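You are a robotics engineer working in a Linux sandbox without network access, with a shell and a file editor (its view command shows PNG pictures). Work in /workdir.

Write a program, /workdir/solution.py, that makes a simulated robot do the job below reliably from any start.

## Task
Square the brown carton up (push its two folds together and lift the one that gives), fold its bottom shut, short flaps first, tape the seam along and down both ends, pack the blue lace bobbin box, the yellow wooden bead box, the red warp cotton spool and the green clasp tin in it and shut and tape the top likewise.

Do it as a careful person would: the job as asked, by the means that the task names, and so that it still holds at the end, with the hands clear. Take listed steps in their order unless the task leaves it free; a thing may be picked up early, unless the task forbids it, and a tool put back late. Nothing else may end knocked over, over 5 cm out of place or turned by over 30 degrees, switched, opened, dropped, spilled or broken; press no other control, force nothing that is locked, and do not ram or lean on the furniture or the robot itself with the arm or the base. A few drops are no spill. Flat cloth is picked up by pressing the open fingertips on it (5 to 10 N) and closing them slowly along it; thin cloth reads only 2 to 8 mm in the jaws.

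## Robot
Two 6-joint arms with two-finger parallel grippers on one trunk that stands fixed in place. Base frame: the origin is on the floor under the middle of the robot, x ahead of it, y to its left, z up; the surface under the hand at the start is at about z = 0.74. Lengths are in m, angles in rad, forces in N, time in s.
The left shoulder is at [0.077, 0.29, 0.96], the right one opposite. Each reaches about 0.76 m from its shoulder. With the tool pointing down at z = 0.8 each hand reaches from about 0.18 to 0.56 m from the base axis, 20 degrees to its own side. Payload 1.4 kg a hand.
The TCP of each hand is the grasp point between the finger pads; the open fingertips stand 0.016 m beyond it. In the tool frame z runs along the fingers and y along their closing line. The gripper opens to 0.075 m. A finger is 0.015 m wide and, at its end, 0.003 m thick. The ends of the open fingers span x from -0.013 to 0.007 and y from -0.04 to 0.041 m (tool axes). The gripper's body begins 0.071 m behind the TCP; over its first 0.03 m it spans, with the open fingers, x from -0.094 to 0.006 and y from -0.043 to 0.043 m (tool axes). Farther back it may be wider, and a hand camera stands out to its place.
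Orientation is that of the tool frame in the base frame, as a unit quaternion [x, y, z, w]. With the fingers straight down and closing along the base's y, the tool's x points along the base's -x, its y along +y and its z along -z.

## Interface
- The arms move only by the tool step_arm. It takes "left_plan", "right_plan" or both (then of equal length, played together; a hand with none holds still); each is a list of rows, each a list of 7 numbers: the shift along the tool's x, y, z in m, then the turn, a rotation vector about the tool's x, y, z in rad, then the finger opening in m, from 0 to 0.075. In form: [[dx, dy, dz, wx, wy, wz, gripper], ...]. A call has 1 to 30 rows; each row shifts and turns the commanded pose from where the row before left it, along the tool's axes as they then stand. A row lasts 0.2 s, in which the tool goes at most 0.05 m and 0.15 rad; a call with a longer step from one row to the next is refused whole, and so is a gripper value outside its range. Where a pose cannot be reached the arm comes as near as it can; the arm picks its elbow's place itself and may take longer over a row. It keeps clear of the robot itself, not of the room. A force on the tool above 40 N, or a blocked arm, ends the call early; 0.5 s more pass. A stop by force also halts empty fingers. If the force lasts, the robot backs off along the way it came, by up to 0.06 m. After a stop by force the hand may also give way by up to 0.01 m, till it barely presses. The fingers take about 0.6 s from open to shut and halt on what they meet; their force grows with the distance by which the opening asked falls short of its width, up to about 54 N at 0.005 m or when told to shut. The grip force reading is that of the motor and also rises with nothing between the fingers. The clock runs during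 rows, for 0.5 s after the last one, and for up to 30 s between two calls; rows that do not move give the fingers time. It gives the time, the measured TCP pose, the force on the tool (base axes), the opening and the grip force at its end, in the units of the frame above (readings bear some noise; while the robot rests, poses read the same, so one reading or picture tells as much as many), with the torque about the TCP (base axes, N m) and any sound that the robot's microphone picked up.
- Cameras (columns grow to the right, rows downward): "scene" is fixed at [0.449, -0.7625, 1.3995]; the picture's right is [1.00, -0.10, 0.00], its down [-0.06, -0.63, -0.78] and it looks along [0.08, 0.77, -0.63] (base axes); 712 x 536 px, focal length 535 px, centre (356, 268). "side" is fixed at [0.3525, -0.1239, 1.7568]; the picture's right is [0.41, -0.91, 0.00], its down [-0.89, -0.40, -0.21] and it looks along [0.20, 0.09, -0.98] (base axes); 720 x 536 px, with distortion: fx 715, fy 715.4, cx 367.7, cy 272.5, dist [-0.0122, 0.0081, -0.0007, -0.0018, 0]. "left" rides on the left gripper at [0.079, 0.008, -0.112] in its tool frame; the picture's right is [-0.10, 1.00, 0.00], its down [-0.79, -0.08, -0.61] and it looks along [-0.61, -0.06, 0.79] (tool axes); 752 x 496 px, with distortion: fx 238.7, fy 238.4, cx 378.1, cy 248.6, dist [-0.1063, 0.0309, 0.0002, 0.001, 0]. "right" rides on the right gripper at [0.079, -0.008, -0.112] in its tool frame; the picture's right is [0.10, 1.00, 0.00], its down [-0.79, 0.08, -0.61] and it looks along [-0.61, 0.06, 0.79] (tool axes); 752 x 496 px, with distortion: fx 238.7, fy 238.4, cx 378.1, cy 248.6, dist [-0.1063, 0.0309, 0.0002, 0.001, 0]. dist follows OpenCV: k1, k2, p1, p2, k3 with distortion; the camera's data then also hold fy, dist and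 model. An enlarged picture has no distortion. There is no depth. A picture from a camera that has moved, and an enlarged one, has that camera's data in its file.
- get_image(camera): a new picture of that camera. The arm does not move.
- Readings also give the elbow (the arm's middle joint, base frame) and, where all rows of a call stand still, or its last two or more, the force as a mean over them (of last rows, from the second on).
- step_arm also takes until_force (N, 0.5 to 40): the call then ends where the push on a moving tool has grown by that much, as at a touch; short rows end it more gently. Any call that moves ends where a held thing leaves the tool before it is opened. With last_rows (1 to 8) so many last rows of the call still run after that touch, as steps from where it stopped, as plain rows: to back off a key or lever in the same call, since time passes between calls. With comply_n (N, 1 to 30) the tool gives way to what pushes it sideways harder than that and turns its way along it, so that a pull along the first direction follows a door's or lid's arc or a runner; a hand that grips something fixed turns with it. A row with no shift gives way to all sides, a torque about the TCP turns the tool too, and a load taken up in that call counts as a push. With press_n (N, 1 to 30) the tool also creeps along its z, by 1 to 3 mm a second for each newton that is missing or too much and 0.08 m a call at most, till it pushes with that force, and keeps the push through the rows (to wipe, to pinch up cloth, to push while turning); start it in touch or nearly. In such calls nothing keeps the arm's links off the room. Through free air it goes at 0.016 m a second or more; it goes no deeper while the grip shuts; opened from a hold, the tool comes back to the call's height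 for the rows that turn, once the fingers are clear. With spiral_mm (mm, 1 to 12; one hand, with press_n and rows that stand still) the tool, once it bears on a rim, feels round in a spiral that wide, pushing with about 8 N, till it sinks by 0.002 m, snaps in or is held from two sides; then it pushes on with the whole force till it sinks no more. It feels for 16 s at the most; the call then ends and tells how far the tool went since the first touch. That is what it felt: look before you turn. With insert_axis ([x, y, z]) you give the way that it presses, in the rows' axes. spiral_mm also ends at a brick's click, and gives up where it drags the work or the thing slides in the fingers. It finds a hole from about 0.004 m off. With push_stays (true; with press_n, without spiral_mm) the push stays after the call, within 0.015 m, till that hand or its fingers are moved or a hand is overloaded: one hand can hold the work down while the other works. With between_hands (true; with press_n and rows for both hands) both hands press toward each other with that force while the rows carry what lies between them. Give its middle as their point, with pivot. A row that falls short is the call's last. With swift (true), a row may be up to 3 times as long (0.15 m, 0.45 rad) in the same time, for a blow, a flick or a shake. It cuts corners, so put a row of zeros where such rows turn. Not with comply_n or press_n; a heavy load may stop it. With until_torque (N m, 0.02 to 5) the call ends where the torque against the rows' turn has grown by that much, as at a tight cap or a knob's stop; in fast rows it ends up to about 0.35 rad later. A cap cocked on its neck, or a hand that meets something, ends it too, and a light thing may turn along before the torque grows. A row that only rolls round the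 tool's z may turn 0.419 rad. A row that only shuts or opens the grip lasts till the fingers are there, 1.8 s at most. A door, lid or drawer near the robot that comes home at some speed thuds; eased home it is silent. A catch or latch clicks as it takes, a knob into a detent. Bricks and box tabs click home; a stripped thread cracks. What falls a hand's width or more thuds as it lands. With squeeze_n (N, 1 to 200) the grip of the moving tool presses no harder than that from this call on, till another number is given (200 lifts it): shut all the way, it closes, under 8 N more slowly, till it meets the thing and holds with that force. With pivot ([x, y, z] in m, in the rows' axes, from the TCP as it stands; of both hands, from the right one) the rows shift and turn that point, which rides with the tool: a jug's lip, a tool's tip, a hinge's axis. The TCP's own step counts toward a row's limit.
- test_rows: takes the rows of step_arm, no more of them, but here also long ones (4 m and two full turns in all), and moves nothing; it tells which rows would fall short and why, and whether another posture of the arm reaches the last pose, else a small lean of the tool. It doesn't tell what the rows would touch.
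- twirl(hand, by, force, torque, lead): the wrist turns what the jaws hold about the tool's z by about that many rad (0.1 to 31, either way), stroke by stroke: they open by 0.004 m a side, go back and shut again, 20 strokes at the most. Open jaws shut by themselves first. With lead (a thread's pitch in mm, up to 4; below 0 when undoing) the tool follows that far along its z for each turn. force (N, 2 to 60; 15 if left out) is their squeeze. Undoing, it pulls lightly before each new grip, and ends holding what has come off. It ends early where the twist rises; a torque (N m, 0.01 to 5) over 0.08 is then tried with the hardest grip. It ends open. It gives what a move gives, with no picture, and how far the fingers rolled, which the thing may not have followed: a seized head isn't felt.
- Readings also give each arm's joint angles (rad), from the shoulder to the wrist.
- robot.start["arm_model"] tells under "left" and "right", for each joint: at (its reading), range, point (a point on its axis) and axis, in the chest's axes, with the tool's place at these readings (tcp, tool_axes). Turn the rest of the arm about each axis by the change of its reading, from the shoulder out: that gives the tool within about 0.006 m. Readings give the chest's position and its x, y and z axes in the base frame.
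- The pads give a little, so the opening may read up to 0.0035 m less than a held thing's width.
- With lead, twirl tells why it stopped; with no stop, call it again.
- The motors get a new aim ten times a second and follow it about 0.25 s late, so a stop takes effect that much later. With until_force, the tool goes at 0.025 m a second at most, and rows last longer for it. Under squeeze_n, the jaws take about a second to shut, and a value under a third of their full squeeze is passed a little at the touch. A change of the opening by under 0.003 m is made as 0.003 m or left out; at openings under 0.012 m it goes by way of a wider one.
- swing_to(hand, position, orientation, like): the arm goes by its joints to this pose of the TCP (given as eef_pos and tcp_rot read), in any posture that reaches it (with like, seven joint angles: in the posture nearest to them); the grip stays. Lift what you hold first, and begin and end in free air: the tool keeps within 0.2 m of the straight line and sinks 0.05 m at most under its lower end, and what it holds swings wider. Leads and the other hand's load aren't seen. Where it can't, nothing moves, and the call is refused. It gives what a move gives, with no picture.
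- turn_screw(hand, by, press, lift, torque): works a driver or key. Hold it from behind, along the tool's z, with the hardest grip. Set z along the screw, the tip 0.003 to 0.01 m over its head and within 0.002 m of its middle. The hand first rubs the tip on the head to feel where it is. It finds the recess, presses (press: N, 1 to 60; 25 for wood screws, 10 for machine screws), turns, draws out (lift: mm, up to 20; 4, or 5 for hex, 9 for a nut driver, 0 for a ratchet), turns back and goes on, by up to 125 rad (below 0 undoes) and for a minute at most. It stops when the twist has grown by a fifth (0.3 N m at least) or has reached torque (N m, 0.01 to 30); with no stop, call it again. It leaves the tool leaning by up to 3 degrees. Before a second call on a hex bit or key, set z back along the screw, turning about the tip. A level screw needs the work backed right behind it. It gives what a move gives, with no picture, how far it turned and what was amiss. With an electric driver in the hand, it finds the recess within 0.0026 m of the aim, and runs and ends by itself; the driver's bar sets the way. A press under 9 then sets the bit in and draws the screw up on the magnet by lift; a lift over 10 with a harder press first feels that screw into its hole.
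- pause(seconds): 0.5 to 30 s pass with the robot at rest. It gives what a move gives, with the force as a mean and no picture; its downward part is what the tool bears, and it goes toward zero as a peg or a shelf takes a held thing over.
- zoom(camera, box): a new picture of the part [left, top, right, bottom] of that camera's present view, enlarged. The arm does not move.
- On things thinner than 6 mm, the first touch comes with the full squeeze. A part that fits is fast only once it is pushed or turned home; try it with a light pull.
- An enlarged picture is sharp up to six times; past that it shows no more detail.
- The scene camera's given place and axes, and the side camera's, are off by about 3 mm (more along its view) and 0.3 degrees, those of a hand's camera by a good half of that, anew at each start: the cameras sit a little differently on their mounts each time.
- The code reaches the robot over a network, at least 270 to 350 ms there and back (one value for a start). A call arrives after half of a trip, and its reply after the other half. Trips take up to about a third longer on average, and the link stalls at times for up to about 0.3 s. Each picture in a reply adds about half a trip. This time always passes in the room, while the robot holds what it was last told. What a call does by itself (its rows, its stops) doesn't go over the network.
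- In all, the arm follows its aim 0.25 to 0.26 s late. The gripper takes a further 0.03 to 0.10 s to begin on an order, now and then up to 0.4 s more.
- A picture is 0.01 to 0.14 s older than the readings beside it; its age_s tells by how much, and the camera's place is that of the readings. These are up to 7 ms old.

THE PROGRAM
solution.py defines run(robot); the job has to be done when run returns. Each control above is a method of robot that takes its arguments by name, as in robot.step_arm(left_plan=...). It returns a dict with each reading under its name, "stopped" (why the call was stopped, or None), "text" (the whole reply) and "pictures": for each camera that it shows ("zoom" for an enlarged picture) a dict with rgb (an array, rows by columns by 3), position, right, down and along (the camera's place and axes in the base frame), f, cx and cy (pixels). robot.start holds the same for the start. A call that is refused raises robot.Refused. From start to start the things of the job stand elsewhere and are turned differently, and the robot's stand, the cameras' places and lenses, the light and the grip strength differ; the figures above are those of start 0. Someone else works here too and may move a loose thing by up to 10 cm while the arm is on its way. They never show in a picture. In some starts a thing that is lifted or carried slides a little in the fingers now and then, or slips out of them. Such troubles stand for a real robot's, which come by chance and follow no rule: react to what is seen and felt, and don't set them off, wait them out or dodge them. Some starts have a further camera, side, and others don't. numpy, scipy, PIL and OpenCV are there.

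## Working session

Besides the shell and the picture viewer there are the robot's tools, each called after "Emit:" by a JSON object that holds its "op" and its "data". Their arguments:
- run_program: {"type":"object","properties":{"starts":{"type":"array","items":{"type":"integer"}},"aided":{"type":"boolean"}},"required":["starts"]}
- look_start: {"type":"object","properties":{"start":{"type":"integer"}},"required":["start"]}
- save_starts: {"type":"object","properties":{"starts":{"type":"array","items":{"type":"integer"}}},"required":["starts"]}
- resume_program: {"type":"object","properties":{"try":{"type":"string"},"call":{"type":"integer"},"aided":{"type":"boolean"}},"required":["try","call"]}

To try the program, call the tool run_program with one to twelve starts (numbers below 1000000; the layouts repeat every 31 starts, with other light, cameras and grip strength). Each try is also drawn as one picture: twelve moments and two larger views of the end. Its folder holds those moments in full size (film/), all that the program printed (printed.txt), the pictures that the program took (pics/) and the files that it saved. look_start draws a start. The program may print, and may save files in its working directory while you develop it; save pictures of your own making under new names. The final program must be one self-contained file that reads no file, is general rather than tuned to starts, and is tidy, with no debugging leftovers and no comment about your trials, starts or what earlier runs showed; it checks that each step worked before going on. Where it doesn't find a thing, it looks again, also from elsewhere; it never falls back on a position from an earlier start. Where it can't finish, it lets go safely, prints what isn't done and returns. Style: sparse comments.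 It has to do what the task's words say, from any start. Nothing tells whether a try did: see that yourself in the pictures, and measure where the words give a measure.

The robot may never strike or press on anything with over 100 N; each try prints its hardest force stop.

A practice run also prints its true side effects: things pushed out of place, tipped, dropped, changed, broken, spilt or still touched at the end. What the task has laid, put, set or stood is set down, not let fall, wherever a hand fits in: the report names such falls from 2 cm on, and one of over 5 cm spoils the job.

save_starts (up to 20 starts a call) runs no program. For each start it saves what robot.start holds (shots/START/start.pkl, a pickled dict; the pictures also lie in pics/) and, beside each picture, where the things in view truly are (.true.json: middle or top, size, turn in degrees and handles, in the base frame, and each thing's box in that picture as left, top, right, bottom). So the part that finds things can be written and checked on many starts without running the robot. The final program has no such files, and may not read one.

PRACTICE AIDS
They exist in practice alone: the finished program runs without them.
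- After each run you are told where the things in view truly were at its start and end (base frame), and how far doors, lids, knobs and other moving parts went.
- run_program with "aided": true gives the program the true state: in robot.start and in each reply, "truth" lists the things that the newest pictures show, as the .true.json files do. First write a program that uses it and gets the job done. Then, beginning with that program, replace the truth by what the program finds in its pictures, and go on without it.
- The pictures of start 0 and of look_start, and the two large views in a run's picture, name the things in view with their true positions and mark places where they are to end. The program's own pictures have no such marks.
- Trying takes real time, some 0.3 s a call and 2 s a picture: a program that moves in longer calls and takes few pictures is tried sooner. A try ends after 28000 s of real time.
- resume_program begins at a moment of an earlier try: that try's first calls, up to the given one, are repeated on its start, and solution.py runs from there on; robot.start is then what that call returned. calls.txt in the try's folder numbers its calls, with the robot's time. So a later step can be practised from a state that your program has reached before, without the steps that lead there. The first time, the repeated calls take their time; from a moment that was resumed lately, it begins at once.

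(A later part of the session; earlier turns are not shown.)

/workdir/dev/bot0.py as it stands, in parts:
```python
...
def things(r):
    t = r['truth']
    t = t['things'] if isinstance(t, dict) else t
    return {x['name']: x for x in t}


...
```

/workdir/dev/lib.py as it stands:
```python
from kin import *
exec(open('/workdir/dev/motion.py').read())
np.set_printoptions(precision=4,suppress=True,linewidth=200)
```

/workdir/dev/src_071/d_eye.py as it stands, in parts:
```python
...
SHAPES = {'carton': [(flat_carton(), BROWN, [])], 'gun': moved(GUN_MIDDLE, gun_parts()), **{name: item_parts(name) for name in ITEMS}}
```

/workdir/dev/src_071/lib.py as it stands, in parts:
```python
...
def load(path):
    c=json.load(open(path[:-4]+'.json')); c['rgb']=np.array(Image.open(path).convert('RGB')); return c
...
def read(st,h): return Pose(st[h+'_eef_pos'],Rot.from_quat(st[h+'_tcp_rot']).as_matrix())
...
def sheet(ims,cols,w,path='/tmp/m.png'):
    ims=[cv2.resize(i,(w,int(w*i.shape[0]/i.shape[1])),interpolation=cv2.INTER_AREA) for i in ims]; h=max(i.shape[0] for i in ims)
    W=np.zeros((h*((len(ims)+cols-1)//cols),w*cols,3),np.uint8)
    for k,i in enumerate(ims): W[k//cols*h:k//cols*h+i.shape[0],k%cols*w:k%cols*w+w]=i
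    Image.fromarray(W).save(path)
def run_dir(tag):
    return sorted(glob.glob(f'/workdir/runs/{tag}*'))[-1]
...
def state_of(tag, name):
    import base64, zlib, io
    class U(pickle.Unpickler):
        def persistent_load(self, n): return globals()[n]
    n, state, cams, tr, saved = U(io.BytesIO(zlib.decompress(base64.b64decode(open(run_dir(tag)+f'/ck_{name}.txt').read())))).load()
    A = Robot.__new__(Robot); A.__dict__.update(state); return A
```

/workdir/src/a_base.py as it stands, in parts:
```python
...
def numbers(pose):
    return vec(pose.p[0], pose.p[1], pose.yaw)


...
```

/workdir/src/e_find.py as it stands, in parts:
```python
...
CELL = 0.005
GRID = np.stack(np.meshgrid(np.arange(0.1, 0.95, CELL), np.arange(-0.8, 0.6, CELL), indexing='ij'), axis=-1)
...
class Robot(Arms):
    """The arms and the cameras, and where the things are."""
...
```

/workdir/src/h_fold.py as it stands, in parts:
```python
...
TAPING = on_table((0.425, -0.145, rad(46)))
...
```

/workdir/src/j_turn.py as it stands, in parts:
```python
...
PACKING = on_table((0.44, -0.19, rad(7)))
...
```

```bash
cd /workdir; ls runs | awk -F_start '{print $2, $1}' | sort -n | awk '{a[$1]=a[$1]" "$2} END{for(k in a) print k":"a[k]}' | sort -n | cut -c1-150; cat src/l_job.py src/x_job.py; cat src/c_geo.py
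```

```text
0: 070
1: 002 070 071
2: 070
3: 070 071
4: 070 071
5: 070 071 072
6: 042 048 061 071
7: 070
8: 070
9: 071 072
10: 071 072
11: 071
12: 071
13: 042 071
14: 071
15: 071
16: 048 061 072
17: 004 015 016 017 018 043 072
18: 072
19: 043 072
20: 072
21: 072
22: 072
23: 072
24: 023 024 025 026 027 028 029 030 031 032 033 034 035 036 037 038 039 040 041 042 043 044 045 046 047 048 049 050 051 052 053 054 055 056 057 058 05
25: 043 061 062 063
27: 006 007 008 009 010 011 012 013 014 019 020 021 022 043
28: 043 048 061
29: 005


# ---------------------------------------------------------------- the job

WORKPLACE = on_table((0.44, -0.15, 0)), (0.18, 0.235, 0.1)


def get_ready(A):
    A.calibrate(A.survey())
    for name in SHAPES:
        if name not in A.things:
            seek(A, name)


def clear_table(A):
    """Takes the tape gun and the items out of the carton's way."""
    flat = A.things['carton']
    sweep = [bounds(flat.toward(SQUARING, t), SHAPES['carton']) for t in np.linspace(0.2, 1, 5)]
    if not A.things['gun'].near(Pose(A.things['gun'].p, GUN_READY.R), 1, 10):
        shift_gun(A, free_place(A, 'gun', GUN_READY, 0.02, sweep))
    for name in sorted(ITEMS, key=lambda n: A.things[n].p[0] if n in A.things else 0):
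        if name not in A.things:
            seek(A, name)
        if min(clear_of_box(outline_points(name, A.things[name]), *box) - gap for box, gap in [(WORKPLACE, 0)] + [(b, 0.012) for b in sweep]) < 0:
            shift_item(A, name, free_place(A, name, on_table((0.47, 0.25, 0)), 0.035, sweep + [WORKPLACE]))


def open_up(A):
    for _ in range(8):
        see_flat(A)
        start = A.things['carton']
        if start.near(SQUARING, 0.022, 7):
            return square(A)
        drag(A, on_table((*SQUARING.p[:2], start.yaw + np.clip(wrap(SQUARING.yaw - start.yaw), -0.6, 0.6))))
    raise Trouble('the flat carton does not come to its place')


def shut(A, most):
    inspect(A)
    if A.carton.upper[:2].max() < rad(25):
        if not A.carton.place.near(TAPING, 0.07, 50):
            bring(A, TAPING)
        before = A.carton.upper.copy()
        fold_short(A, most)
        views = inspect(A)
        if not A.carton.short_flaps_down(views[0]):
            A.carton.upper = np.minimum(before, 0)
            raise Trouble('a short flap stays up')
    if not A.carton.place.near(TAPING, 0.03, 9):
        bring(A, TAPING, 0.03, 9)
    fold_long(A)
    inspect(A, 0.12)
    if A.carton.upper[:2].min() < rad(32):
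        raise Trouble('a long flap stays up')


def seal(A):
    bring(A, TAPING, 0.025, 6.5)
    tape(A)
    views = inspect(A)
    near_end = watching('right', A.carton.pose((0, -0.1, -0.03)), 0.18, rad(54), rad(75))
    go(A, room(A), right=eased('right', near_end * flat_pose((0, 0, 0), rad(22))))
    depth = A.carton.taped(views + A.look('right'))
    log('   taped', depth)
    if not (depth > 0.1).all():
        raise Trouble('the tape does not cover the seam and both ends')


def open_top(A):
    bring(A, PACKING, 0.018, 6)
    spread(A)
    A.doubts = A.carton.variants([2, 3], rad(-5))
    inspect(A, 0.15)
    if A.carton.upper[2:].max() > rad(-16):
        raise Trouble('a short flap stands in the way')


def put_back(A):
    shift_gun(A, A.home)
    if not A.things['gun'].near(A.home, 0.03, 15):
        raise Trouble('the tape gun is not back in its place')


def withdraw(A, hand):
    if hand in A.held:
        name, _, pose, _ = A.held[hand]
        A.move(**{hand: eased(hand, A.read(hand).back(0.03).shifted(0.06 * UP))})
        go(A, room(A, name), **{hand: eased(hand, pose.shifted(0.08 * UP))})
        set_down(A, hand, pose)
    A.load[hand] = NOTHING
    A.move(**{hand: A.read(hand)}, grip={hand: min(OPEN, A.opening(hand) + 0.008)}, squeeze_n=200)
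    A.move(**{hand: eased(hand, A.read(hand).back(0.06).shifted(0.02 * UP))}, step=0.02)
    A.reset(hand)


def let_go(A):
    """Sets down what is held and draws both hands back; an arm that finds no way is first swung to its side."""
    for h in HANDS:
        for again in False, True:
            try:
                if again:
                    A.reset(h, tool(h, rad([-10, 5, 85, 65, 90, 0])))
                withdraw(A, h)
                break
            except (Trouble, A.robot.Refused) as trouble:
                print(f'While letting go: {trouble}')


def insist(A, step, *arguments):
    for tries_left in range(5, -1, -1):
        try:
            return step(A, *arguments)
        except (Trouble, A.robot.Refused) as trouble:
            print(f'Setback: {trouble}')
            log('!!SETBACK', step.__name__, trouble)
            let_go(A)
            if not tries_left:
                raise Trouble(trouble)


JOB = [('find the things', get_ready),
       ('make room', clear_table),
       ('square the carton up', open_up),
       ('stand it bottom up', upend),
       ('fold the bottom shut', shut, 157),
       ('tape the bottom', seal),
       ('change ends', change_ends),
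       ('turn the carton over', turn_over),
       ('open the top', open_top),
       *[(f'pack the {name}', pack, name) for name in ITEMS],
       ('fold the top shut', shut, 150),
       ('tape the top', seal),
       ('put the tape gun back', put_back)]


def run(robot):
    A, S = begin(robot, CK)
    for k, (what, *step) in enumerate(JOB):
        if k < FIRST or FIRST == 0 and k <= S.get('k', -1):
            continue
        log('==== STEP', k, what, 't', A.state['time'])
        try:
            insist(A, *step)
        except Trouble as trouble:
            print(f'Not done ({trouble}): ' + '; '.join(s[0] for s in JOB[k:]))
            return
        if k in (5, 12, 14):
            show(A, at=A.carton.middle, size=0.22)
        mark(A, f's{k}', k=k)
        if k >= LAST:
            return


# ---------------------------------------------------------------- room for the hands

PLATFORM = flat_pose((-0.03, 0, 0.8), 0), (0.2, 0.43, 0.05)
WALL = flat_pose((0, 0.76, 1), 0), (1, 0.3, 1)
NOTHING = np.zeros((0, 4))


def hand_balls(opening=0.0):
    """The hand as balls (x, y, z, radius) in the tool frame."""
    balls = []
    for s in (-1, 1):
        y = s * opening / 2
        balls += [(x, y + s * r, z, r) for z, r, xs in ((0.013, 0.002, (0.005, -0.011)), (-0.005, 0.0045, (0.003, -0.013)),
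                                                        (-0.025, 0.0075, (0, -0.02)), (-0.045, 0.011, (-0.004, -0.035)),
                                                        (-0.062, 0.014, (-0.008, -0.035, -0.064))) for x in xs]
        balls += [(x, s * 0.031, -0.085, 0.013) for x in (-0.006, -0.044, -0.082)]
    balls += [(x, 0, -0.085, 0.013) for x in (-0.006, -0.082)]
    balls += [(-0.044, 0, z, 0.033) for z in (-0.115, -0.14)] + [(-0.044, 0, -0.17, 0.045)]
    balls += [(0.079, 0, -0.112, 0.02), (0.05, 0, -0.12, 0.008), (0.025, 0, -0.127, 0.008), (0, 0, -0.133, 0.008)]
    return np.array(balls)


def placed(pose, balls):
    return np.column_stack([pose(balls[:, :3]), balls[:, 3]])


def arm_balls(hand, pose, opening=0.0, load=NOTHING):
    elbow, knuckle, wrist, _ = chain(hand, joints(hand, pose)[0])
    motor = wrist + 0.062 * np.cross(unit(wrist - knuckle), unit(np.cross(UP, wrist - shoulder(hand))))
    links = [(*(knuckle + wrist) / 2, 0.045), (*motor, 0.037)] + [(*(knuckle + t * (elbow - knuckle)), 0.042) for t in np.linspace(0, 1, 5)]
    links += [(*(elbow + t * (shoulder(hand) - elbow)), 0.045) for t in (0.2, 0.4, 0.6, 0.8, 1)]
    return np.vstack([placed(pose, hand_balls(opening)), placed(pose, load), links])


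def clear_of_box(balls, pose, half):
    d = np.abs(pose.inv()(balls[:, :3])) - half
    return (np.linalg.norm(np.maximum(d, 0), axis=1) + np.minimum(d.max(axis=1), 0) - balls[:, 3]).min()


def clear_of_balls(a, b):
    return (np.linalg.norm(a[:, None, :3] - b[None, :, :3], axis=2) - a[:, None, 3] - b[None, :, 3]).min()


def clear_of_room(balls, boxes):
    return min([(balls[:, 2] - balls[:, 3]).min() - TABLE] + [clear_of_box(balls, *b) for b in boxes])


def route(hand, start, goal, boxes, avoided, opening, load):
    """Poses to pass on the way, even in the joint angles, that keep clear of the boxes and the other arm."""
    def room(pose):
        balls = arm_balls(hand, pose, opening, load)
        return min(clear_of_room(balls, boxes), clear_of_balls(balls, avoided))

    ends = [(p.p, room(p)) for p in (start, goal)]

    def worst(way):
        q = [joints(hand, p)[0] for p in [start] + way]
        found = 1.0
        for a, b in zip(q, q[1:]):
            for t in np.linspace(0, 1, 3 + int(np.abs(b - a).max() / 0.12))[1:]:
                pose = tool(hand, a + t * (b - a))
                need = min([0.035] + [c + 0.25 * np.linalg.norm(pose.p - p) - 0.004 for p, c in ends])
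                found = min(found, room(pose) - need)
        return found

    def lifted(pose, up, home):
        return eased(hand, pose.shifted(up * UP + home * unit((shoulder(hand) - pose.p) * (1, 1, 0))))

    options = [[goal]]
    for up, home in (0.05, 0), (0.1, 0), (0.15, 0.03), (0.2, 0.06), (0.1, 0.1), (0.25, 0.1):
        top = max(start.p[2], goal.p[2]) + up - 0.05
        a, b = [lifted(p, max(top - p.p[2], up / 2), home) for p in (start, goal)]
        middle = lifted(tool(hand, (joints(hand, start)[0] + joints(hand, goal)[0]) / 2), up, home)
        options += [w for w in ([middle, goal], [a, goal], [b, goal], [a, b, goal], [a, middle, b, goal]) if margin(hand, w[:-1]) > 0]
    best, most = None, -1.0
    for way in options:
        found = worst(way)
        if found > most:
            best, most = way, found
        if most >= 0:
            break
    return best, most


def go(A, boxes, grip=None, **goals):
    """Takes the hands through free air to their goals."""
    ways = {}
    for h, goal in goals.items():
        o = other(h)
        there, bound = [arm_balls(o, p, A.grip[o], A.load[o]) for p in (A.cmd[o], goals.get(o, A.cmd[o]))]
        opening = (grip or {}).get(h, A.grip[h])
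        ways[h], room = route(h, A.cmd[h], goal, boxes, np.vstack([there, bound]), max(A.grip[h], opening), A.load[h])
        mine = arm_balls(h, goal, opening)
        ends = clear_of_room(mine, boxes), clear_of_balls(mine, bound)
        if room < -0.012 or ends[0] < 0.004 or ends[1] < 0.03:
            log('   !!route', h, len(ways[h]), round(room, 3), np.round(ends, 3))
        if room < -0.04 or ends[1] < 0.005 or clear_of_box(mine, *WALL) < -0.02:
            raise Trouble(f'the {h} arm has no free way')
    if ways:
        A.travel(**ways, grip=grip)
    for h in A.astray & set(goals):
        A.reset(h)
        A.travel(**{h: goals[h]})
```

```bash
cd /workdir; cat > /tmp/t1.py <<'E'
exec(open('/workdir/src/lib.py').read())
ims=[]
for s in range(31):
    ds=[d for d in sorted(glob.glob(f'/workdir/runs/07?_start{s}')) if os.path.exists(d+'/ck_s0.txt')]
    if not ds: continue
    tag=os.path.basename(ds[-1]); A=state_of(tag+'' if False else tag,'s0') if run_dir(tag)==ds[-1] else None
    if A is None:
        import base64,zlib,io
        class U(pickle.Unpickler):
            def persistent_load(self,n): return globals()[n]
        n,state,cams,tr,saved=U(io.BytesIO(zlib.decompress(base64.b64decode(open(ds[-1]+'/ck_s0.txt').read())))).load()
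        A=Robot.__new__(Robot); A.__dict__.update(state)
    T=A.table>0
    im=np.zeros((*T.shape,3),np.uint8); im[T]=(120,120,120)
    def px(p): return np.rint((np.asarray(p)[...,:2]-GRID[0,0])[...,::-1]/CELL).astype(np.int32)
    for name,pose in A.things.items():
        c=pose(np.vstack([s_ for so,_,_ in SHAPES[name] for s_ in so]))
        cv2.polylines(im,[cv2.convexHull(px(c))],True,(255,200,0),1)
    for P,col in ((TAPING,(255,0,0)),(PACKING,(0,255,0))):
        cv2.polylines(im,[px(P([(.07,.1,0),(-.07,.1,0),(-.07,-.1,0),(.07,-.1,0)]))],True,col,1)
    im=np.ascontiguousarray(im[::-1,::-1]); cv2.putText(im,str(s),(3,15),0,0.5,(255,255,255),1)
    ims.append(im)
    row=[GRID[np.argmax(T[:,int((y+0.8)/CELL)]),0,0].round(3) for y in (-0.5,-0.35,-0.2,-0.05,0.1,0.25)]
    print(s,row,numbers(A.things['carton']))
sheet(ims,5,280)
E
python3 /tmp/t1.py
```

```text
0 [np.float64(0.33), np.float64(0.32), np.float64(0.325), np.float64(0.325), np.float64(0.325), np.float64(0.325)] [ 0.5496 -0.1975  0.5271]
1 [np.float64(0.32), np.float64(0.295), np.float64(0.29), np.float64(0.315), np.float64(0.32), np.float64(0.32)] [ 0.4276 -0.184  -0.1764]
2 [np.float64(0.225), np.float64(0.225), np.float64(0.225), np.float64(0.225), np.float64(0.22), np.float64(0.22)] [ 0.3752 -0.0769 -0.6312]
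3 [np.float64(0.325), np.float64(0.325), np.float64(0.325), np.float64(0.325), np.float64(0.325), np.float64(0.325)] [ 0.5094 -0.126   0.2599]
4 [np.float64(0.37), np.float64(0.345), np.float64(0.365), np.float64(0.375), np.float64(0.375), np.float64(0.155)] [ 0.5074 -0.2015 -0.191 ]
5 [np.float64(0.325), np.float64(0.325), np.float64(0.28), np.float64(0.325), np.float64(0.32), np.float64(0.32)] [ 0.4343 -0.1689 -0.2911]
6 [np.float64(0.275), np.float64(0.27), np.float64(0.27), np.float64(0.27), np.float64(0.27), np.float64(0.27)] [ 0.4431 -0.1179 -0.0004]
7 [np.float64(0.32), np.float64(0.32), np.float64(0.32), np.float64(0.32), np.float64(0.285), np.float64(0.175)] [ 0.4915 -0.2181  0.0009]
8 [np.float64(0.27), np.float64(0.275), np.float64(0.265), np.float64(0.275), np.float64(0.275), np.float64(0.275)] [ 0.4615 -0.0997 -0.466 ]
9 [np.float64(0.27), np.float64(0.27), np.float64(0.27), np.float64(0.27), np.float64(0.245), np.float64(0.27)] [ 0.4606 -0.1496  0.6932]
10 [np.float64(0.265), np.float64(0.265), np.float64(0.265), np.float64(0.255), np.float64(0.265), np.float64(0.265)] [ 0.4205 -0.1953  0.2571]
11 [np.float64(0.22), np.float64(0.22), np.float64(0.225), np.float64(0.185), np.float64(0.225), np.float64(0.225)] [ 0.3823 -0.1295  0.4836]
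12 [np.float64(0.325), np.float64(0.285), np.float64(0.31), np.float64(0.325), np.float64(0.325), np.float64(0.215)] [ 0.4488 -0.2046 -0.2473]
13 [np.float64(0.32), np.float64(0.32), np.float64(0.32), np.float64(0.32), np.float64(0.32), np.float64(0.32)] [ 0.4764 -0.0848 -0.0966]
14 [np.float64(0.32), np.float64(0.32), np.float64(0.32), np.float64(0.32), np.float64(0.32), np.float64(0.32)] [ 0.5158 -0.1515 -0.0113]
15 [np.float64(0.27), np.float64(0.275), np.float64(0.275), np.float64(0.275), np.float64(0.27), np.float64(0.27)] [ 0.4478 -0.1407 -0.3085]
16 [np.float64(0.11), np.float64(0.375), np.float64(0.37), np.float64(0.37), np.float64(0.37), np.float64(0.375)] [ 0.5094 -0.1741 -0.0723]
17 [np.float64(0.275), np.float64(0.275), np.float64(0.26), np.float64(0.275), np.float64(0.275), np.float64(0.275)] [ 0.4191 -0.2214  0.4385]
18 [np.float64(0.275), np.float64(0.275), np.float64(0.265), np.float64(0.275), np.float64(0.275), np.float64(0.275)] [ 0.4826 -0.2187 -1.0299]
19 [np.float64(0.22), np.float64(0.15), np.float64(0.12), np.float64(0.265), np.float64(0.41), np.float64(0.455)] [ 0.3131 -0.2578 -1.1034]
20 [np.float64(0.32), np.float64(0.32), np.float64(0.32), np.float64(0.28), np.float64(0.315), np.float64(0.315)] [ 0.4781 -0.1297  0.672 ]
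21 [np.float64(0.32), np.float64(0.32), np.float64(0.32), np.float64(0.32), np.float64(0.32), np.float64(0.32)] [ 0.4936 -0.0665  0.0004]
22 [np.float64(0.27), np.float64(0.27), np.float64(0.265), np.float64(0.245), np.float64(0.27), np.float64(0.27)] [ 0.3969 -0.156   0.1487]
23 [np.float64(0.27), np.float64(0.27), np.float64(0.27), np.float64(0.26), np.float64(0.26), np.float64(0.27)] [ 0.3974 -0.0722  0.0299]
24 [np.float64(0.23), np.float64(0.22), np.float64(0.225), np.float64(0.22), np.float64(0.22), np.float64(0.22)] [ 0.3957 -0.1672  0.0021]
```

View /tmp/m.png

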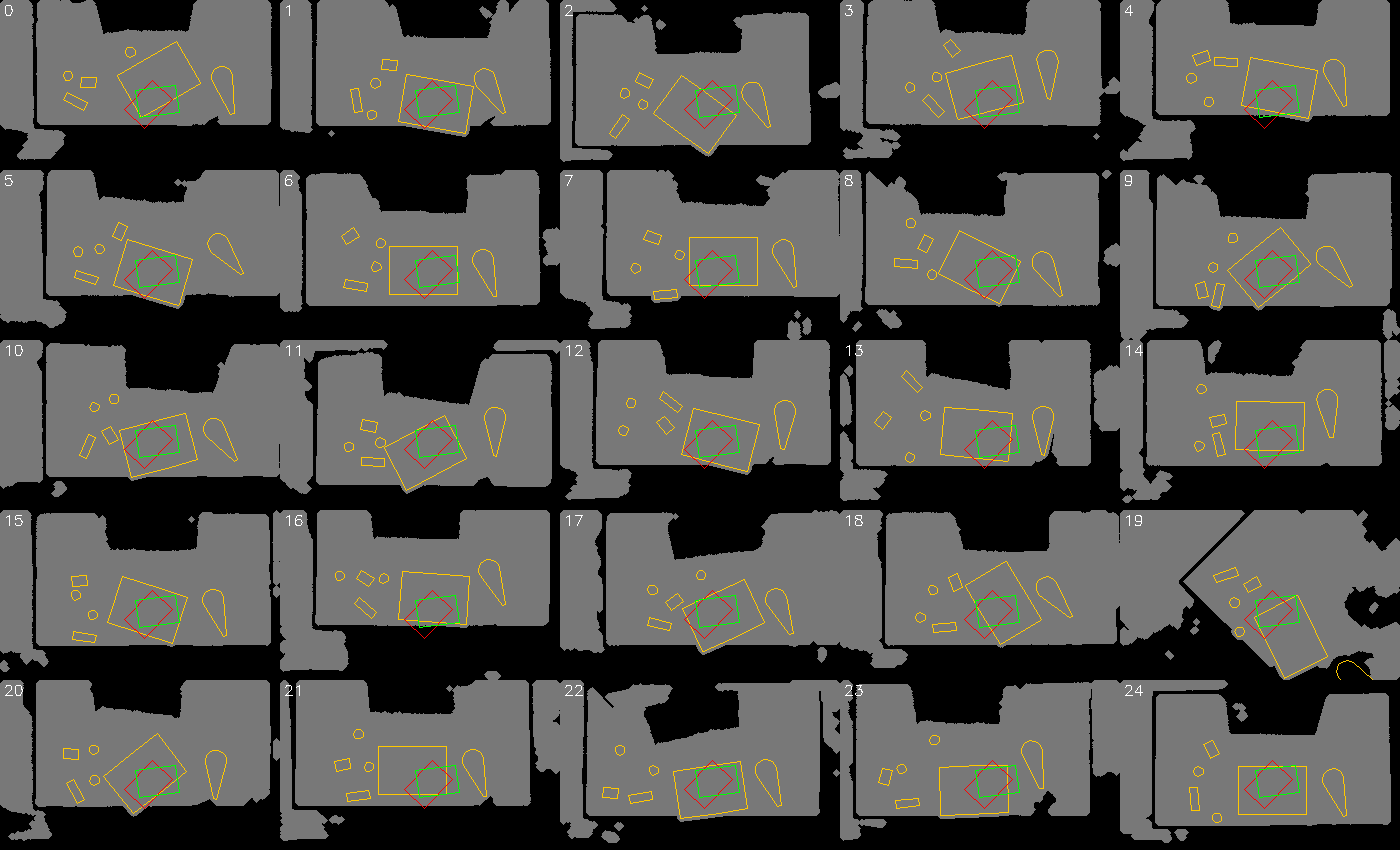

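View /workdir/runs/072_start19/film.png

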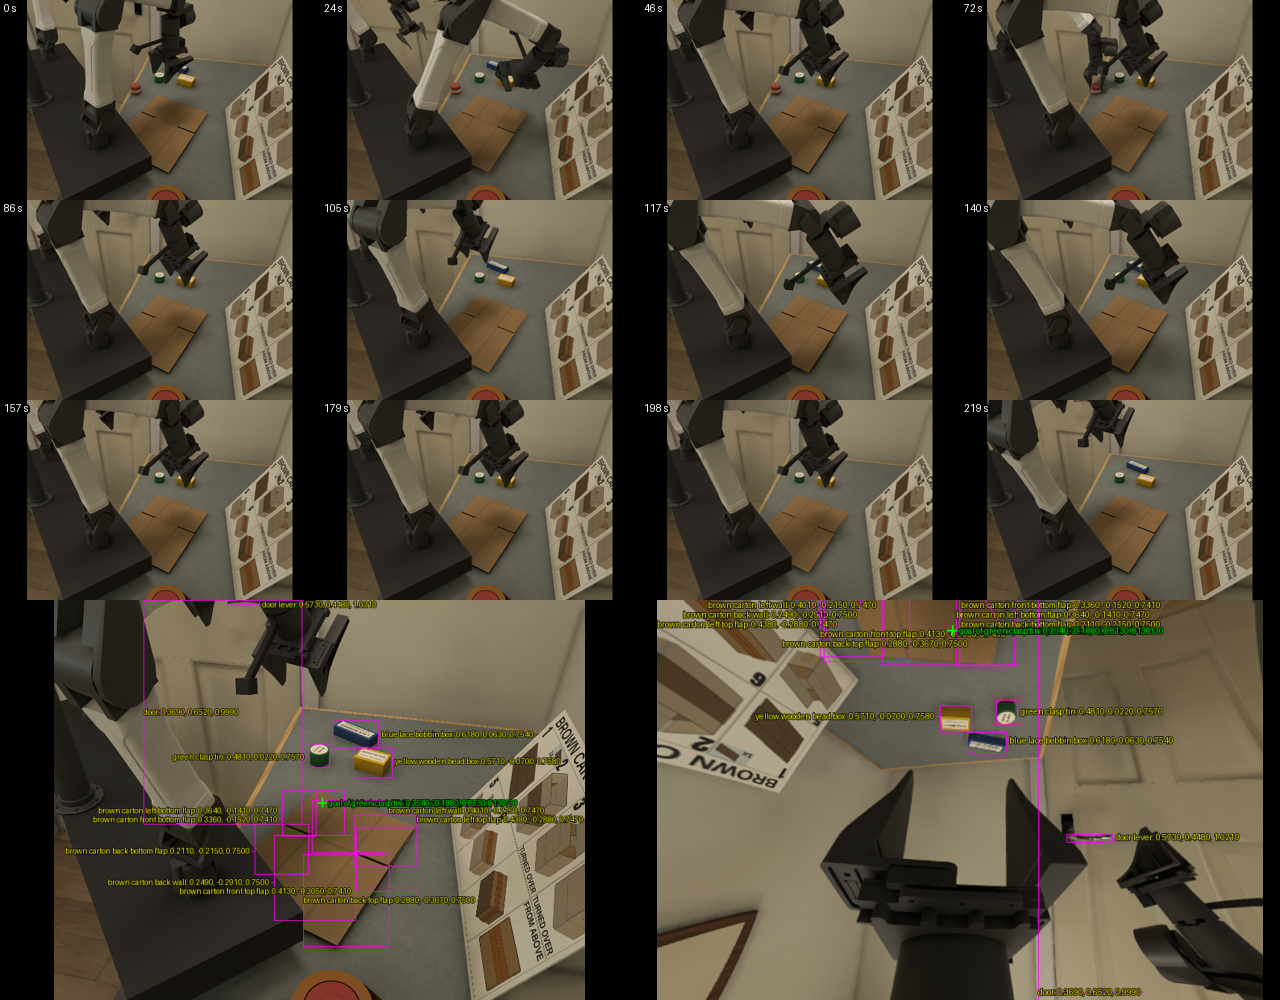

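```bash
cd /workdir; grep -vE '^#' runs/072_start19/log.txt | cut -c1-200 | head -50; grep -E '^#' runs/072_start19/log.txt | sed -n 12,50p | cut -c1-120
```

```text
==== STEP 0 find the things t 0.0
   spots [(array([ 0.31, -0.26]), np.float64(0.79)), (array([0.23, 0.08]), np.float64(0.33)), (array([ 0.825, -0.63 ]), np.float64(0.28))]
   arm right [ 0.3124 -0.2588  2.0283  0.0023 -0.0339  0.0107 -0.0416  0.0099  0.0094 -0.0142 -0.0029  0.0009  0.0025  0.002   0.0049] 0.5703658757542611
   arm left [ 0.3101 -0.2581  2.0333  0.007   0.0034  0.0035 -0.013   0.0439  0.0118  0.0025 -0.0046  0.004   0.0009  0.0011  0.0019] 0.567988483681496
   spots [(array([ 0.31 , -0.265]), np.float64(0.8)), (array([0.27, 0.11]), np.float64(0.32)), (array([0.32 , 0.165]), np.float64(0.29))]
   find carton [ 0.312  -0.2602 -1.1058] 0.63 1323
   spots [(array([ 0.17 , -0.515]), np.float64(0.46)), (array([ 0.225, -0.59 ]), np.float64(0.42)), (array([ 0.17, -0.6 ]), np.float64(0.4))]
   find gun [ 0.163  -0.5082  0.2143] 0.06 10
   find gun [ 0.2268 -0.5881 -0.4995] 0.1 21
   find gun [ 0.1634 -0.5966 -1.1159] 0.15 20
   spots [(array([0.61, 0.06]), np.float64(0.56))]
   find blue lace bobbin box [0.6246 0.0658 1.8731] 0.65 243
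   spots [(array([ 0.56, -0.07]), np.float64(0.55))]
   find yellow wooden bead box [ 0.5753 -0.0696  2.092 ] 0.9 380
   spots [(array([ 0.13 , -0.565]), np.float64(0.54)), (array([ 0.345, -0.005]), np.float64(0.49)), (array([ 0.17 , -0.495]), np.float64(0.28))]
   find red warp cotton spool [ 0.1187 -0.5614  1.5683] 0.29 11
   find red warp cotton spool [ 0.3398 -0.001   0.3086] 0.68 258
   spots [(array([0.475, 0.02 ]), np.float64(0.47))]
   find green clasp tin [ 0.4849  0.0223 -0.0045] 0.66 383
   all [ 0.0048  0.0109 -0.0035  0.0014  0.0433  0.0334  0.0013 -0.0014  0.0027  0.0016  0.002  -0.0002] [ 0.0034 -0.0053  0.     -0.0214  0.01    0.0103 -0.0033  0.0011  0.0006  0.0007  0.0016  0.000
   spots [(array([ 0.27, -0.56]), np.float64(0.43)), (array([ 0.1  , -0.485]), np.float64(0.39)), (array([ 0.33 , -0.115]), np.float64(0.28))]
   find gun [ 0.2749 -0.5605 -0.6529] 0.08 11
   find gun [ 0.1027 -0.4928  2.4868] 0.1 9
   find gun [ 0.3443 -0.1236 -1.6643] 0.11 40
   spots [(array([ 0.115, -0.495]), np.float64(0.41)), (array([ 0.26, -0.54]), np.float64(0.4)), (array([ 0.14 , -0.555]), np.float64(0.3))]
   find gun [ 0.1045 -0.4921  2.457 ] 0.1 10
   find gun [ 0.2546 -0.5482 -0.5207] 0.11 15
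   find gun [ 0.1254 -0.5725  0.9305] 0.77 41
== MARK s0 call 32
==== STEP 1 make room t 54.2
   plan left red warp cotton spool [ 0.  0.  0. 28.] [0.0747 0.018 ] 0.0
   plan right red warp cotton spool [60.  0.  0. 54.] [0.0622 0.008 ] 3.59
   plan left red warp cotton spool [ 0.  0.  0. 28.] [0.0747 0.018 ] 0.0
   spot red warp cotton spool [0.3395 0.0005 0.2985] [0.3402 0.0003 0.2985] 0.56 33 ([0.338, -0.002, 0.761], -71.0, 0)
   spot red warp cotton spool [0.485  0.28   0.4915] [0.485  0.28   0.4915] 0.0 0 ([0.487, 0.289, 0.021], -94.0, 0)
   spots [(array([ 0.165, -0.505]), np.float64(0.58)), (array([0.405, 0.2  ]), np.float64(0.07)), (array([0.405, 0.205]), np.float64(0.07))]
   find red warp cotton spool [ 0.1664 -0.5072  0.3179] 0.22 6
   find red warp cotton spool [0.4104 0.1897 1.8807] 0.06 5
   find red warp cotton spool [0.4135 0.1917 0.3176] 0.07 6
   spots [(array([ 0.16 , -0.505]), np.float64(0.58)), (array([ 0.165, -0.505]), np.float64(0.58)), (array([0.405, 0.2  ]), np.float64(0.05))]
   find red warp cotton spool [ 0.1574 -0.5018  0.3259] 0.25 7
   find red warp cotton spool [ 0.1648 -0.506   0.31  ] 0.22 6
   find red warp cotton spool [0.3985 0.2045 1.885 ] 0.03 3
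   spots [(array([ 0.165, -0.505]), np.float64(0.55)), (array([0.405, 0.2  ]), np.float64(0.08)), (array([0.405, 0.205]), np.float64(0.08))]
   find red warp cotton spool [ 0.1588 -0.5024  0.3134] 0.21 8
   find red warp cotton spool [0.4146 0.1891 1.8774] 0.07 6
   find red warp cotton spool [0.4142 0.1903 0.3146] 0.06 5
   spots [(array([ 0.145, -0.58 ]), np.float64(0.62)), (array([ 0.165, -0.505]), np.float64(0.58)), (array([0.405, 0.2  ]), np.float64(0.08))]
   find red warp cotton spool [ 0.1484 -0.5796  2.8212] 0.31 7
   find red warp cotton spool [ 0.1667 -0.5074  0.313 ] 0.23 7
#14 t26 r [439 -260 948] e[0 -0 0|-1 -0 0] F[-2 1 -1] o75.1 
#17 t30 l [369 30 913] e[-1 -1 0|-0 0 0] F[4 -3 0] o75.1 
#17 t30 r [354 -289 912] e[-1 -0 -1|-0 1 0] F[2 -2 -1] o75.1 
#20 t43 r [352 -289 972] e[1 0 1|0 -0 -0] F[-3 0 -1] o75.1 
#21 t45 l [338 221 989] e[-1 1 -1|0 0 0] F[3 0 2] o75.1 
#26 t49 l [352 288 972] e[1 -1 0|0 -0 -0] F[-2 1 -2] o75.1 
#27 t51 r [341 -400 993] e[-1 1 2|0 0 -0] F[-2 0 -2] o75.1 
#32 t54 r [341 -400 993] e[-1 1 2|0 0 -0] F[-0 0 -1] o75.1 
#33 t61 r [350 -288 974] e[-1 1 2|0 -0 -0] F[-2 -1 -3] o75.1 
#34 t66 l [338 -2 850] e[0 -0 2|-0 -0 -0] F[-4 3 1] o75.1 
#36 t67 l [337 -2 810] e[-2 0 2|0 -0 -0] F[-3 2 1] o75.1 
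#37 t69 l [339 -2 773] e[-1 -0 2|-0 -0 -0] F[0 -1 1] o75.1 
#38 t72 l [338 -3 773] e[-1 -0 1|0 -0 -0] F[-2 2 0] o45.7 
#39 t74 l [337 -1 836] e[-2 1 -2|0 -0 -0] F[1 -1 -2] o45.7 
#40 t76 l [484 279 839] e[1 0 1|0 -0 0] F[-2 -1 -1] o45.7 
#41 t78 l [483 279 789] e[1 0 4|0 -0 0] F[-1 -1 0] o45.7 
#42 t79 l [483 279 774] e[0 0 2|0 -0 0] F[-0 0 1] o45.7 
#43 t81 l [483 279 774] e[0 0 2|0 -0 0] F[-1 0 -0] o74.9 ['heard: thud']
#44 t82 l [481 278 848] e[-2 -1 0|0 -0 -0] F[1 1 -2] o74.9 
#46 t85 l [338 286 989] e[-2 -1 -2|-0 0 0] F[2 -1 1] o74.9 
#51 t89 l [337 219 989] e[-3 -1 -2|0 0 0] F[-0 -0 0] o74.9 
#56 t92 l [351 289 972] e[-0 -1 0|-0 -0 0] F[-1 0 -0] o74.9 
#57 t94 r [342 -400 991] e[-0 0 0|-0 1 -0] F[2 0 2] o75.1 
#62 t98 r [349 -161 989] e[0 2 -1|-0 0 0] F[-2 -2 -1] o75.1 
#67 t102 l [351 288 973] e[0 -1 1|-0 -0 0] F[3 1 1] o74.9 
#68 t103 l [326 290 1046] e[0 1 -2|-0 0 0] F[1 0 -0] o74.9 
#70 t105 r [349 -159 990] e[0 1 -0|0 0 0] F[-2 -1 -2] o75.1 
#71 t107 r [320 -172 1059] e[2 1 1|0 -0 0] F[1 -1 -3] o75.1 
#73 t109 r [351 -290 972] e[-0 -1 1|0 0 -0] F[-1 0 1] o75.1 
#74 t111 l [338 220 991] e[-2 0 -0|-0 0 -0] F[1 -0 1] o74.9 
#79 t115 l [351 289 972] e[-0 -0 0|-0 -0 0] F[-4 -1 -1] o74.9 
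#80 t116 r [340 -401 990] e[-3 0 -1|0 0 -0] F[2 -1 2] o75.1 
#85 t120 r [347 -165 989] e[-1 -2 -2|0 0 0] F[-3 -1 -2] o75.1 
#90 t124 l [351 289 972] e[-1 0 0|-0 0 -0] F[2 -1 1] o74.9 
#91 t125 l [325 290 1046] e[0 -0 0|-0 -0 -0] F[-1 1 -2] o74.9 
#93 t127 r [346 -165 988] e[-1 -1 -1|-0 0 0] F[3 1 1] o75.1 
#94 t129 r [316 -181 1056] e[1 -1 -1|0 -0 -0] F[-2 -0 -3] o75.1 
#96 t132 r [349 -290 973] e[-2 -0 2|-0 -0 0] F[-1 0 1] o75.1 
#97 t133 l [339 221 991] e[-0 1 -0|-0 0 0] F[0 0 2] o74.9 
```

```bash
cd /workdir; cut -c1-190 runs/072_start17/log.txt | sed -n '/STEP 1/,/STEP 2/p' | grep -v 'MARGIN\|spots\|plan ' | head -120; ls runs/072_start17
```

```text
==== STEP 1 make room t 41.8
#21 t46 r [399 -538 839] e[1 1 2|0 -0 -0] F[-2 1 0] o49.9 
   spot gun [ 0.4684 -0.5002  0.2892] [ 0.4687 -0.5037  0.296 ] 0.53 67 ([0.465, -0.5, 0.769], 16.0, 0)
#23 t48 r [399 -541 800] e[0 2 3|-0 -0 -0] F[3 -2 1] o49.9 
#24 t50 r [400 -543 762] e[2 2 3|-0 -0 -0] F[0 -0 1] o49.9 
#25 t52 r [400 -544 761] e[1 1 2|0 -0 -0] F[0 0 2] o21.8 
#26 t54 r [404 -623 791] e[1 -2 1|-1 1 -0] F[-1 1 -3] o21.8 
#27 t56 r [404 -623 775] e[1 -2 1|-1 1 -0] F[-2 2 -2] o21.8 
#28 t57 r [406 -621 764] e[3 -0 3|-1 -0 -0] F[-3 1 2] o21.8 
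#29 t59 r [406 -621 763] e[3 -0 2|-0 -0 -0] F[-1 1 1] o49.8 
#30 t60 r [405 -618 836] e[1 2 -1|0 0 -0] F[-1 0 -2] o49.8 
   spot gun [ 0.43   -0.545   1.0123] [ 0.4306 -0.5478  0.9931] 0.58 77 ([0.428, -0.542, 0.769], 56.0, 0)
#32 t70 r [353 -288 971] e[1 2 -0|0 0 1] F[2 -0 2] o49.8 
#33 t76 l [376 98 837] e[1 -1 1|0 -0 -0] F[-1 1 1] o65.0 
   spot blue lace bobbin box [0.3767 0.1012 1.3317] [0.3767 0.101  1.3331] 0.88 84 ([0.375, 0.101, 0.754], 76.0, 0)
#35 t78 l [377 98 797] e[1 0 1|0 -0 -0] F[-0 -0 2] o65.0 
#36 t79 l [375 98 760] e[0 -0 -1|0 -0 -0] F[-0 1 1] o65.0 
#37 t83 l [376 97 759] e[1 -1 -1|-0 -0 -0] F[1 1 0] o39.4 
#38 t84 l [375 97 823] e[-1 -1 -3|0 0 -0] F[0 -1 -3] o39.4 
#39 t87 l [467 249 826] e[-0 -1 -0|0 -0 0] F[2 0 0] o39.4 
#40 t88 l [467 249 773] e[0 -1 0|0 -0 0] F[3 -0 -2] o39.4 
#41 t90 l [468 249 764] e[1 -1 4|-0 -0 0] F[-0 0 6] o39.4 
#42 t92 l [467 249 762] e[0 -1 2|0 -0 0] F[-1 -1 1] o65.4 
#43 t93 l [467 249 832] e[0 -1 -4|0 0 0] F[1 -0 -3] o65.4 
   spot blue lace bobbin box [ 0.47    0.25   -0.0056] [ 0.4701  0.2491 -0.0051] 0.88 85 ([0.468, 0.249, 0.754], 0.0, 0)
#45 t107 l [473 40 840] e[-2 -1 1|0 0 0] F[-7 5 -0] o65.4 
   spot yellow wooden bead box [0.4863 0.0263 2.2072] [0.4908 0.0238 2.1989] 0.88 72 ([0.484, 0.027, 0.758], -54.0, 0)
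#47 t108 l [483 32 803] e[-2 -0 3|0 0 0] F[-3 2 2] o65.4 
#48 t110 l [489 26 765] e[-1 -2 2|-0 0 -0] F[-0 1 2] o65.4 
#49 t113 l [488 26 764] e[-1 -1 2|0 -0 0] F[-1 1 2] o49.3 
#50 t114 l [482 31 825] e[-2 2 -4|0 1 0] F[6 -4 1] o49.3 
#51 t117 l [441 157 831] e[5 -3 1|-1 -2 -1] F[-4 2 -0] o49.3 ['stopped in row 7 (left hand): the arm was blocked; the commanded pose is now the measured one']
!!SETBACK clear_table an arm was stopped (stopped in row 7 (left hand): the arm was blocked; the commanded pose is now the measured one)
#52 t119 l [432 159 917] e[-2 1 -2|0 1 -0] F[-2 0 -2] o49.3 
#53 t121 l [484 31 846] e[-4 3 1|1 1 0] F[7 -5 1] o49.3 
#55 t123 l [484 29 842] e[-3 1 -3|0 0 0] F[1 -1 -2] o49.3 
#56 t125 l [490 26 780] e[2 -2 3|-0 -0 0] F[5 -3 -1] o49.3 
#57 t126 l [487 27 766] e[-1 -0 2|-0 -0 0] F[-9 5 0] o49.3 
#58 t128 l [488 28 766] e[-1 1 2|-0 -0 0] F[-6 4 1] o66.2 
#59 t129 l [481 39 837] e[1 0 -2|-0 -0 0] F[6 -3 0] o66.2 
#60 t130 l [480 40 836] e[-0 1 -1|0 0 -0] F[1 -1 -0] o74.2 
#61 t132 l [473 49 911] e[0 0 -3|0 0 0] F[3 -3 -1] o74.2 
#63 t134 r [352 -288 971] e[0 -0 0|-0 -0 -0] F[-0 0 1] o57.8 
#64 t136 r [327 -289 1043] e[0 0 -2|0 0 0] F[-1 -0 -3] o57.8 
#66 t145 r [350 -290 973] e[-1 -1 2|0 0 0] F[0 1 2] o57.8 
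#67 t150 l [478 38 841] e[-1 0 2|-0 0 0] F[2 -0 2] o67.2 
   spot yellow wooden bead box [0.4908 0.0238 2.1989] [0.4899 0.0211 2.2032] 0.88 72 ([0.483, 0.026, 0.758], -54.0, 0)
#69 t152 l [483 30 801] e[-0 0 1|-0 -0 -0] F[1 -0 2] o67.2 
#70 t154 l [486 24 766] e[-2 0 1|0 0 -0] F[-1 2 1] o67.2 
#71 t156 l [487 25 764] e[-1 0 -1|-0 -0 -0] F[-1 1 0] o49.3 
#72 t158 l [483 28 827] e[-1 2 -3|0 0 0] F[6 -4 -1] o49.3 
#73 t160 l [438 158 832] e[3 -2 1|-1 -1 -1] F[-4 1 0] o49.3 
#74 t162 l [431 162 779] e[-4 2 1|0 1 -0] F[-4 1 1] o49.3 
#75 t163 l [435 160 765] e[-0 0 0|-0 0 -0] F[-4 1 -0] o49.3 
#76 t165 l [435 160 765] e[-1 -0 0|-0 0 -0] F[-3 1 1] o67.2 
#77 t166 l [422 161 838] e[-0 1 -1|-0 0 -0] F[1 0 -3] o67.2 
   spot yellow wooden bead box [0.44   0.16   0.0088] [0.4412 0.1589 0.006 ] 0.88 72 ([0.438, 0.16, 0.758], 0.0, 0)
#79 t175 l [562 -66 813] e[-2 -0 2|-0 0 0] F[3 -3 -0] o60.2 
   spot red warp cotton spool [ 0.6219 -0.1067  1.8348] [ 0.6317 -0.1132  1.8348] 0.45 26 ([0.619, -0.105, 0.761], -52.0, 0)
#81 t177 l [602 -93 795] e[1 -1 5|-0 -0 0] F[-3 1 1] o60.2 
#82 t179 l [612 -98 751] e[-7 5 -15|1 2 0] F[5 -3 -4] o60.2 
#83 t181 l [630 -111 788] e[11 -8 22|-3 -4 0] F[3 -2 6] o45.1 
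#84 t183 l [622 -106 832] e[-0 1 -2|0 0 0] F[-6 3 1] o45.3 
#85 t188 l [342 244 845] e[-3 0 10|0 0 0] F[-0 1 -0] o16.0 ['stopped in row 15 (left hand): the held thing left the tool; the commanded pose is now the measured one']
!!SETBACK clear_table the red warp cotton spool slipped from the fingers
#86 t189 l [343 243 845] e[1 -1 1|-0 -0 -0] F[-2 1 -0] o23.8 
#87 t190 l [312 205 898] e[0 0 -0|0 -0 -0] F[0 0 -2] o23.8 
#89 t192 r [349 -290 972] e[-0 0 0|0 0 0] F[-0 0 -0] o65.8 
#90 t194 r [324 -291 1046] e[-0 -0 -1|0 0 0] F[-1 0 -2] o65.8 
#92 t202 l [350 290 971] e[-1 1 -1|0 0 1] F[-0 0 -2] o23.8 
#93 t206 r [580 -122 829] e[-0 -1 -1|-0 0 0] F[-5 -3 -0] o71.8 
   spot red warp cotton spool [ 0.6317 -0.1132  1.8348] [ 0.6317 -0.1132  1.8348] 0.0 0 ([0.291, 0.26, 0.761], 14.0, 0)
#95 t208 r [493 -159 990] e[0 -1 -1|0 -0 -0] F[3 1 -0] o71.8 
   find red warp cotton spool [ 0.4138 -0.5839  2.8224] 0.21 11
   find red warp cotton spool [ 0.4738 -0.4896  0.305 ] 0.41 16
   find red warp cotton spool [ 0.3832 -0.6546  2.8512] 0.21 13
#100 t215 r [431 -514 833] e[-0 1 2|-0 0 -0] F[2 -2 0] o74.9 
   spot red warp cotton spool [ 0.4738 -0.4896  0.305 ] [ 0.4846 -0.4833  0.305 ] 0.34 19 ([0.291, 0.26, 0.761], 14.0, 0)
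#102 t218 r [342 -430 992] e[1 -1 1|-0 -0 1] F[2 -2 1] o74.9 
   find red warp cotton spool [0.2925 0.2605 1.2606] 0.7 27
   !!route right 1 0.004 [0.041 0.029]
#107 t228 r [277 212 831] e[-0 1 1|0 0 -0] F[-3 -6 1] o64.8 
   spot red warp cotton spool [0.2925 0.2605 1.2606] [0.2945 0.2646 1.2606] 0.55 31 ([0.291, 0.26, 0.761], 14.0, 0)
#109 t230 r [286 238 799] e[-0 0 2|0 -0 -0] F[-3 -6 -0] o64.8 
#110 t231 r [293 258 770] e[1 1 2|0 -0 -0] F[-2 -6 1] o64.8 
#111 t234 r [293 258 768] e[0 0 0|0 0 -0] F[1 1 -1] o45.8 
   !!APART -0.013 row 2 of 3 call 112
#112 t235 r [292 258 774] e[0 -0 -60|-0 0 -0] F[2 5 -2] o45.8 ['right hand out of reach, approached as far as the arm can: row 1 (row 1: the arm would meet the other arm; sho']
!!SETBACK clear_table the arms came too close
   !!APART 0.012 row 0 of 1 call 113
#113 t237 l [351 291 972] e[-0 0 0|0 -0 -0] F[-1 1 -1] o31.8 
#114 t238 l [325 290 1044] e[-0 -1 -2|0 0 -0] F[-1 1 -3] o31.8 
   !!APART 0.003 row 3 of 4 call 116
#116 t241 r [289 250 820] e[2 9 -40|-0 -0 0] F[1 1 -2] o45.8 ['right hand out of reach, approached as far as the arm can: row 3 (row 3: the arm would meet the other arm; sho']
#118 t244 r [398 -367 1135] e[-0 -0 -1|-0 0 -0] F[-3 0 -5] o45.8 
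   !!route right 1 0.004 [ 0.065 -0.007]
== MARK s1 call 118
==== STEP 2 square the carton up t 244.3
==== STEP 10 pack the yellow wooden bead box t 756.2
#417 t759 l [371 17 975] e[-0 1 -0|0 -0 0] F[-1 1 0] o75.0 
#417 t759 r [288 -258 988] e[-0 -3 2|-1 -0 0] F[-2 1 -2] o74.9 
   carton [ 0.4358 -0.1871  0.0848] [  5.   0.   3.  -3.   2. -47. -46.  87.  87.  95.  95.] 0.78
   TRUE  [ 0.4365 -0.1855  0.791 ] 5 bb=90 bt=-0 bw=93 fb=90 ft=-0 lb=90 lt=-46 lw=87 rb=90 rt=-47 rw=87
#422 t770 r [350 -289 973] e[-1 1 1|0 0 0] F[-3 -0 -2] o74.9 
#423 t776 l [438 159 844] e[-1 0 3|-0 -0 -0] F[-5 2 -0] o65.0 
   spot yellow wooden bead box [0.4412 0.1589 0.006 ] [0.4353 0.1782 0.0137] 0.19 13 ([0.435, 0.193, 0.758], -31.0, 0)
#425 t779 l [307 211 993] e[3 1 2|-0 -0 0] F[2 -2 1] o65.0 
   find yellow wooden bead box [0.4362 0.1917 2.6108] 0.84 91
#430 t787 l [434 193 843] e[1 -0 2|0 -0 0] F[-5 2 -0] o62.1 
   spot yellow wooden bead box [0.4362 0.1917 2.6108] [0.4372 0.1934 2.605 ] 0.88 72 ([0.435, 0.193, 0.758], -31.0, 0)
#432 t789 l [436 195 804] e[2 -0 3|-0 -0 0] F[-3 1 1] o62.1 
#433 t790 l [435 195 767] e[2 0 3|0 -0 0] F[-0 -0 1] o62.1 
#434 t793 l [435 195 767] e[2 0 3|-0 -0 0] F[-0 0 1] o49.4 
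#435 t794 l [437 195 829] e[2 0 -2|0 0 0] F[0 -1 -3] o49.4 
#436 t796 l [402 55 832] e[0 0 1|-0 -0 -0] F[-3 3 -2] o49.4 
#437 t797 l [403 55 780] e[1 1 2|-0 -0 -0] F[-1 1 2] o49.4 
#438 t799 l [403 55 768] e[1 1 3|-0 -0 -0] F[-1 -0 2] o49.4 
#439 t800 l [402 56 766] e[-0 2 1|0 -0 -0] F[1 -1 1] o62.4 
#440 t802 l [403 56 840] e[1 1 -1|-0 0 -0] F[-2 1 -2] o62.4 
   spot yellow wooden bead box [0.405  0.055  0.1408] [0.4061 0.0564 0.1378] 0.88 73 ([0.403, 0.057, 0.758], 8.0, 0)
calls.txt
ck_s0.txt
ck_s1.txt
ck_s10.txt
ck_s2.txt
ck_s3.txt
ck_s4.txt
ck_s5.txt
ck_s6.txt
ck_s7.txt
ck_s8.txt
ck_s9.txt
film
film.png
log.txt
pics
printed.txt
rec.pkl
solution.py
views.pkl
```

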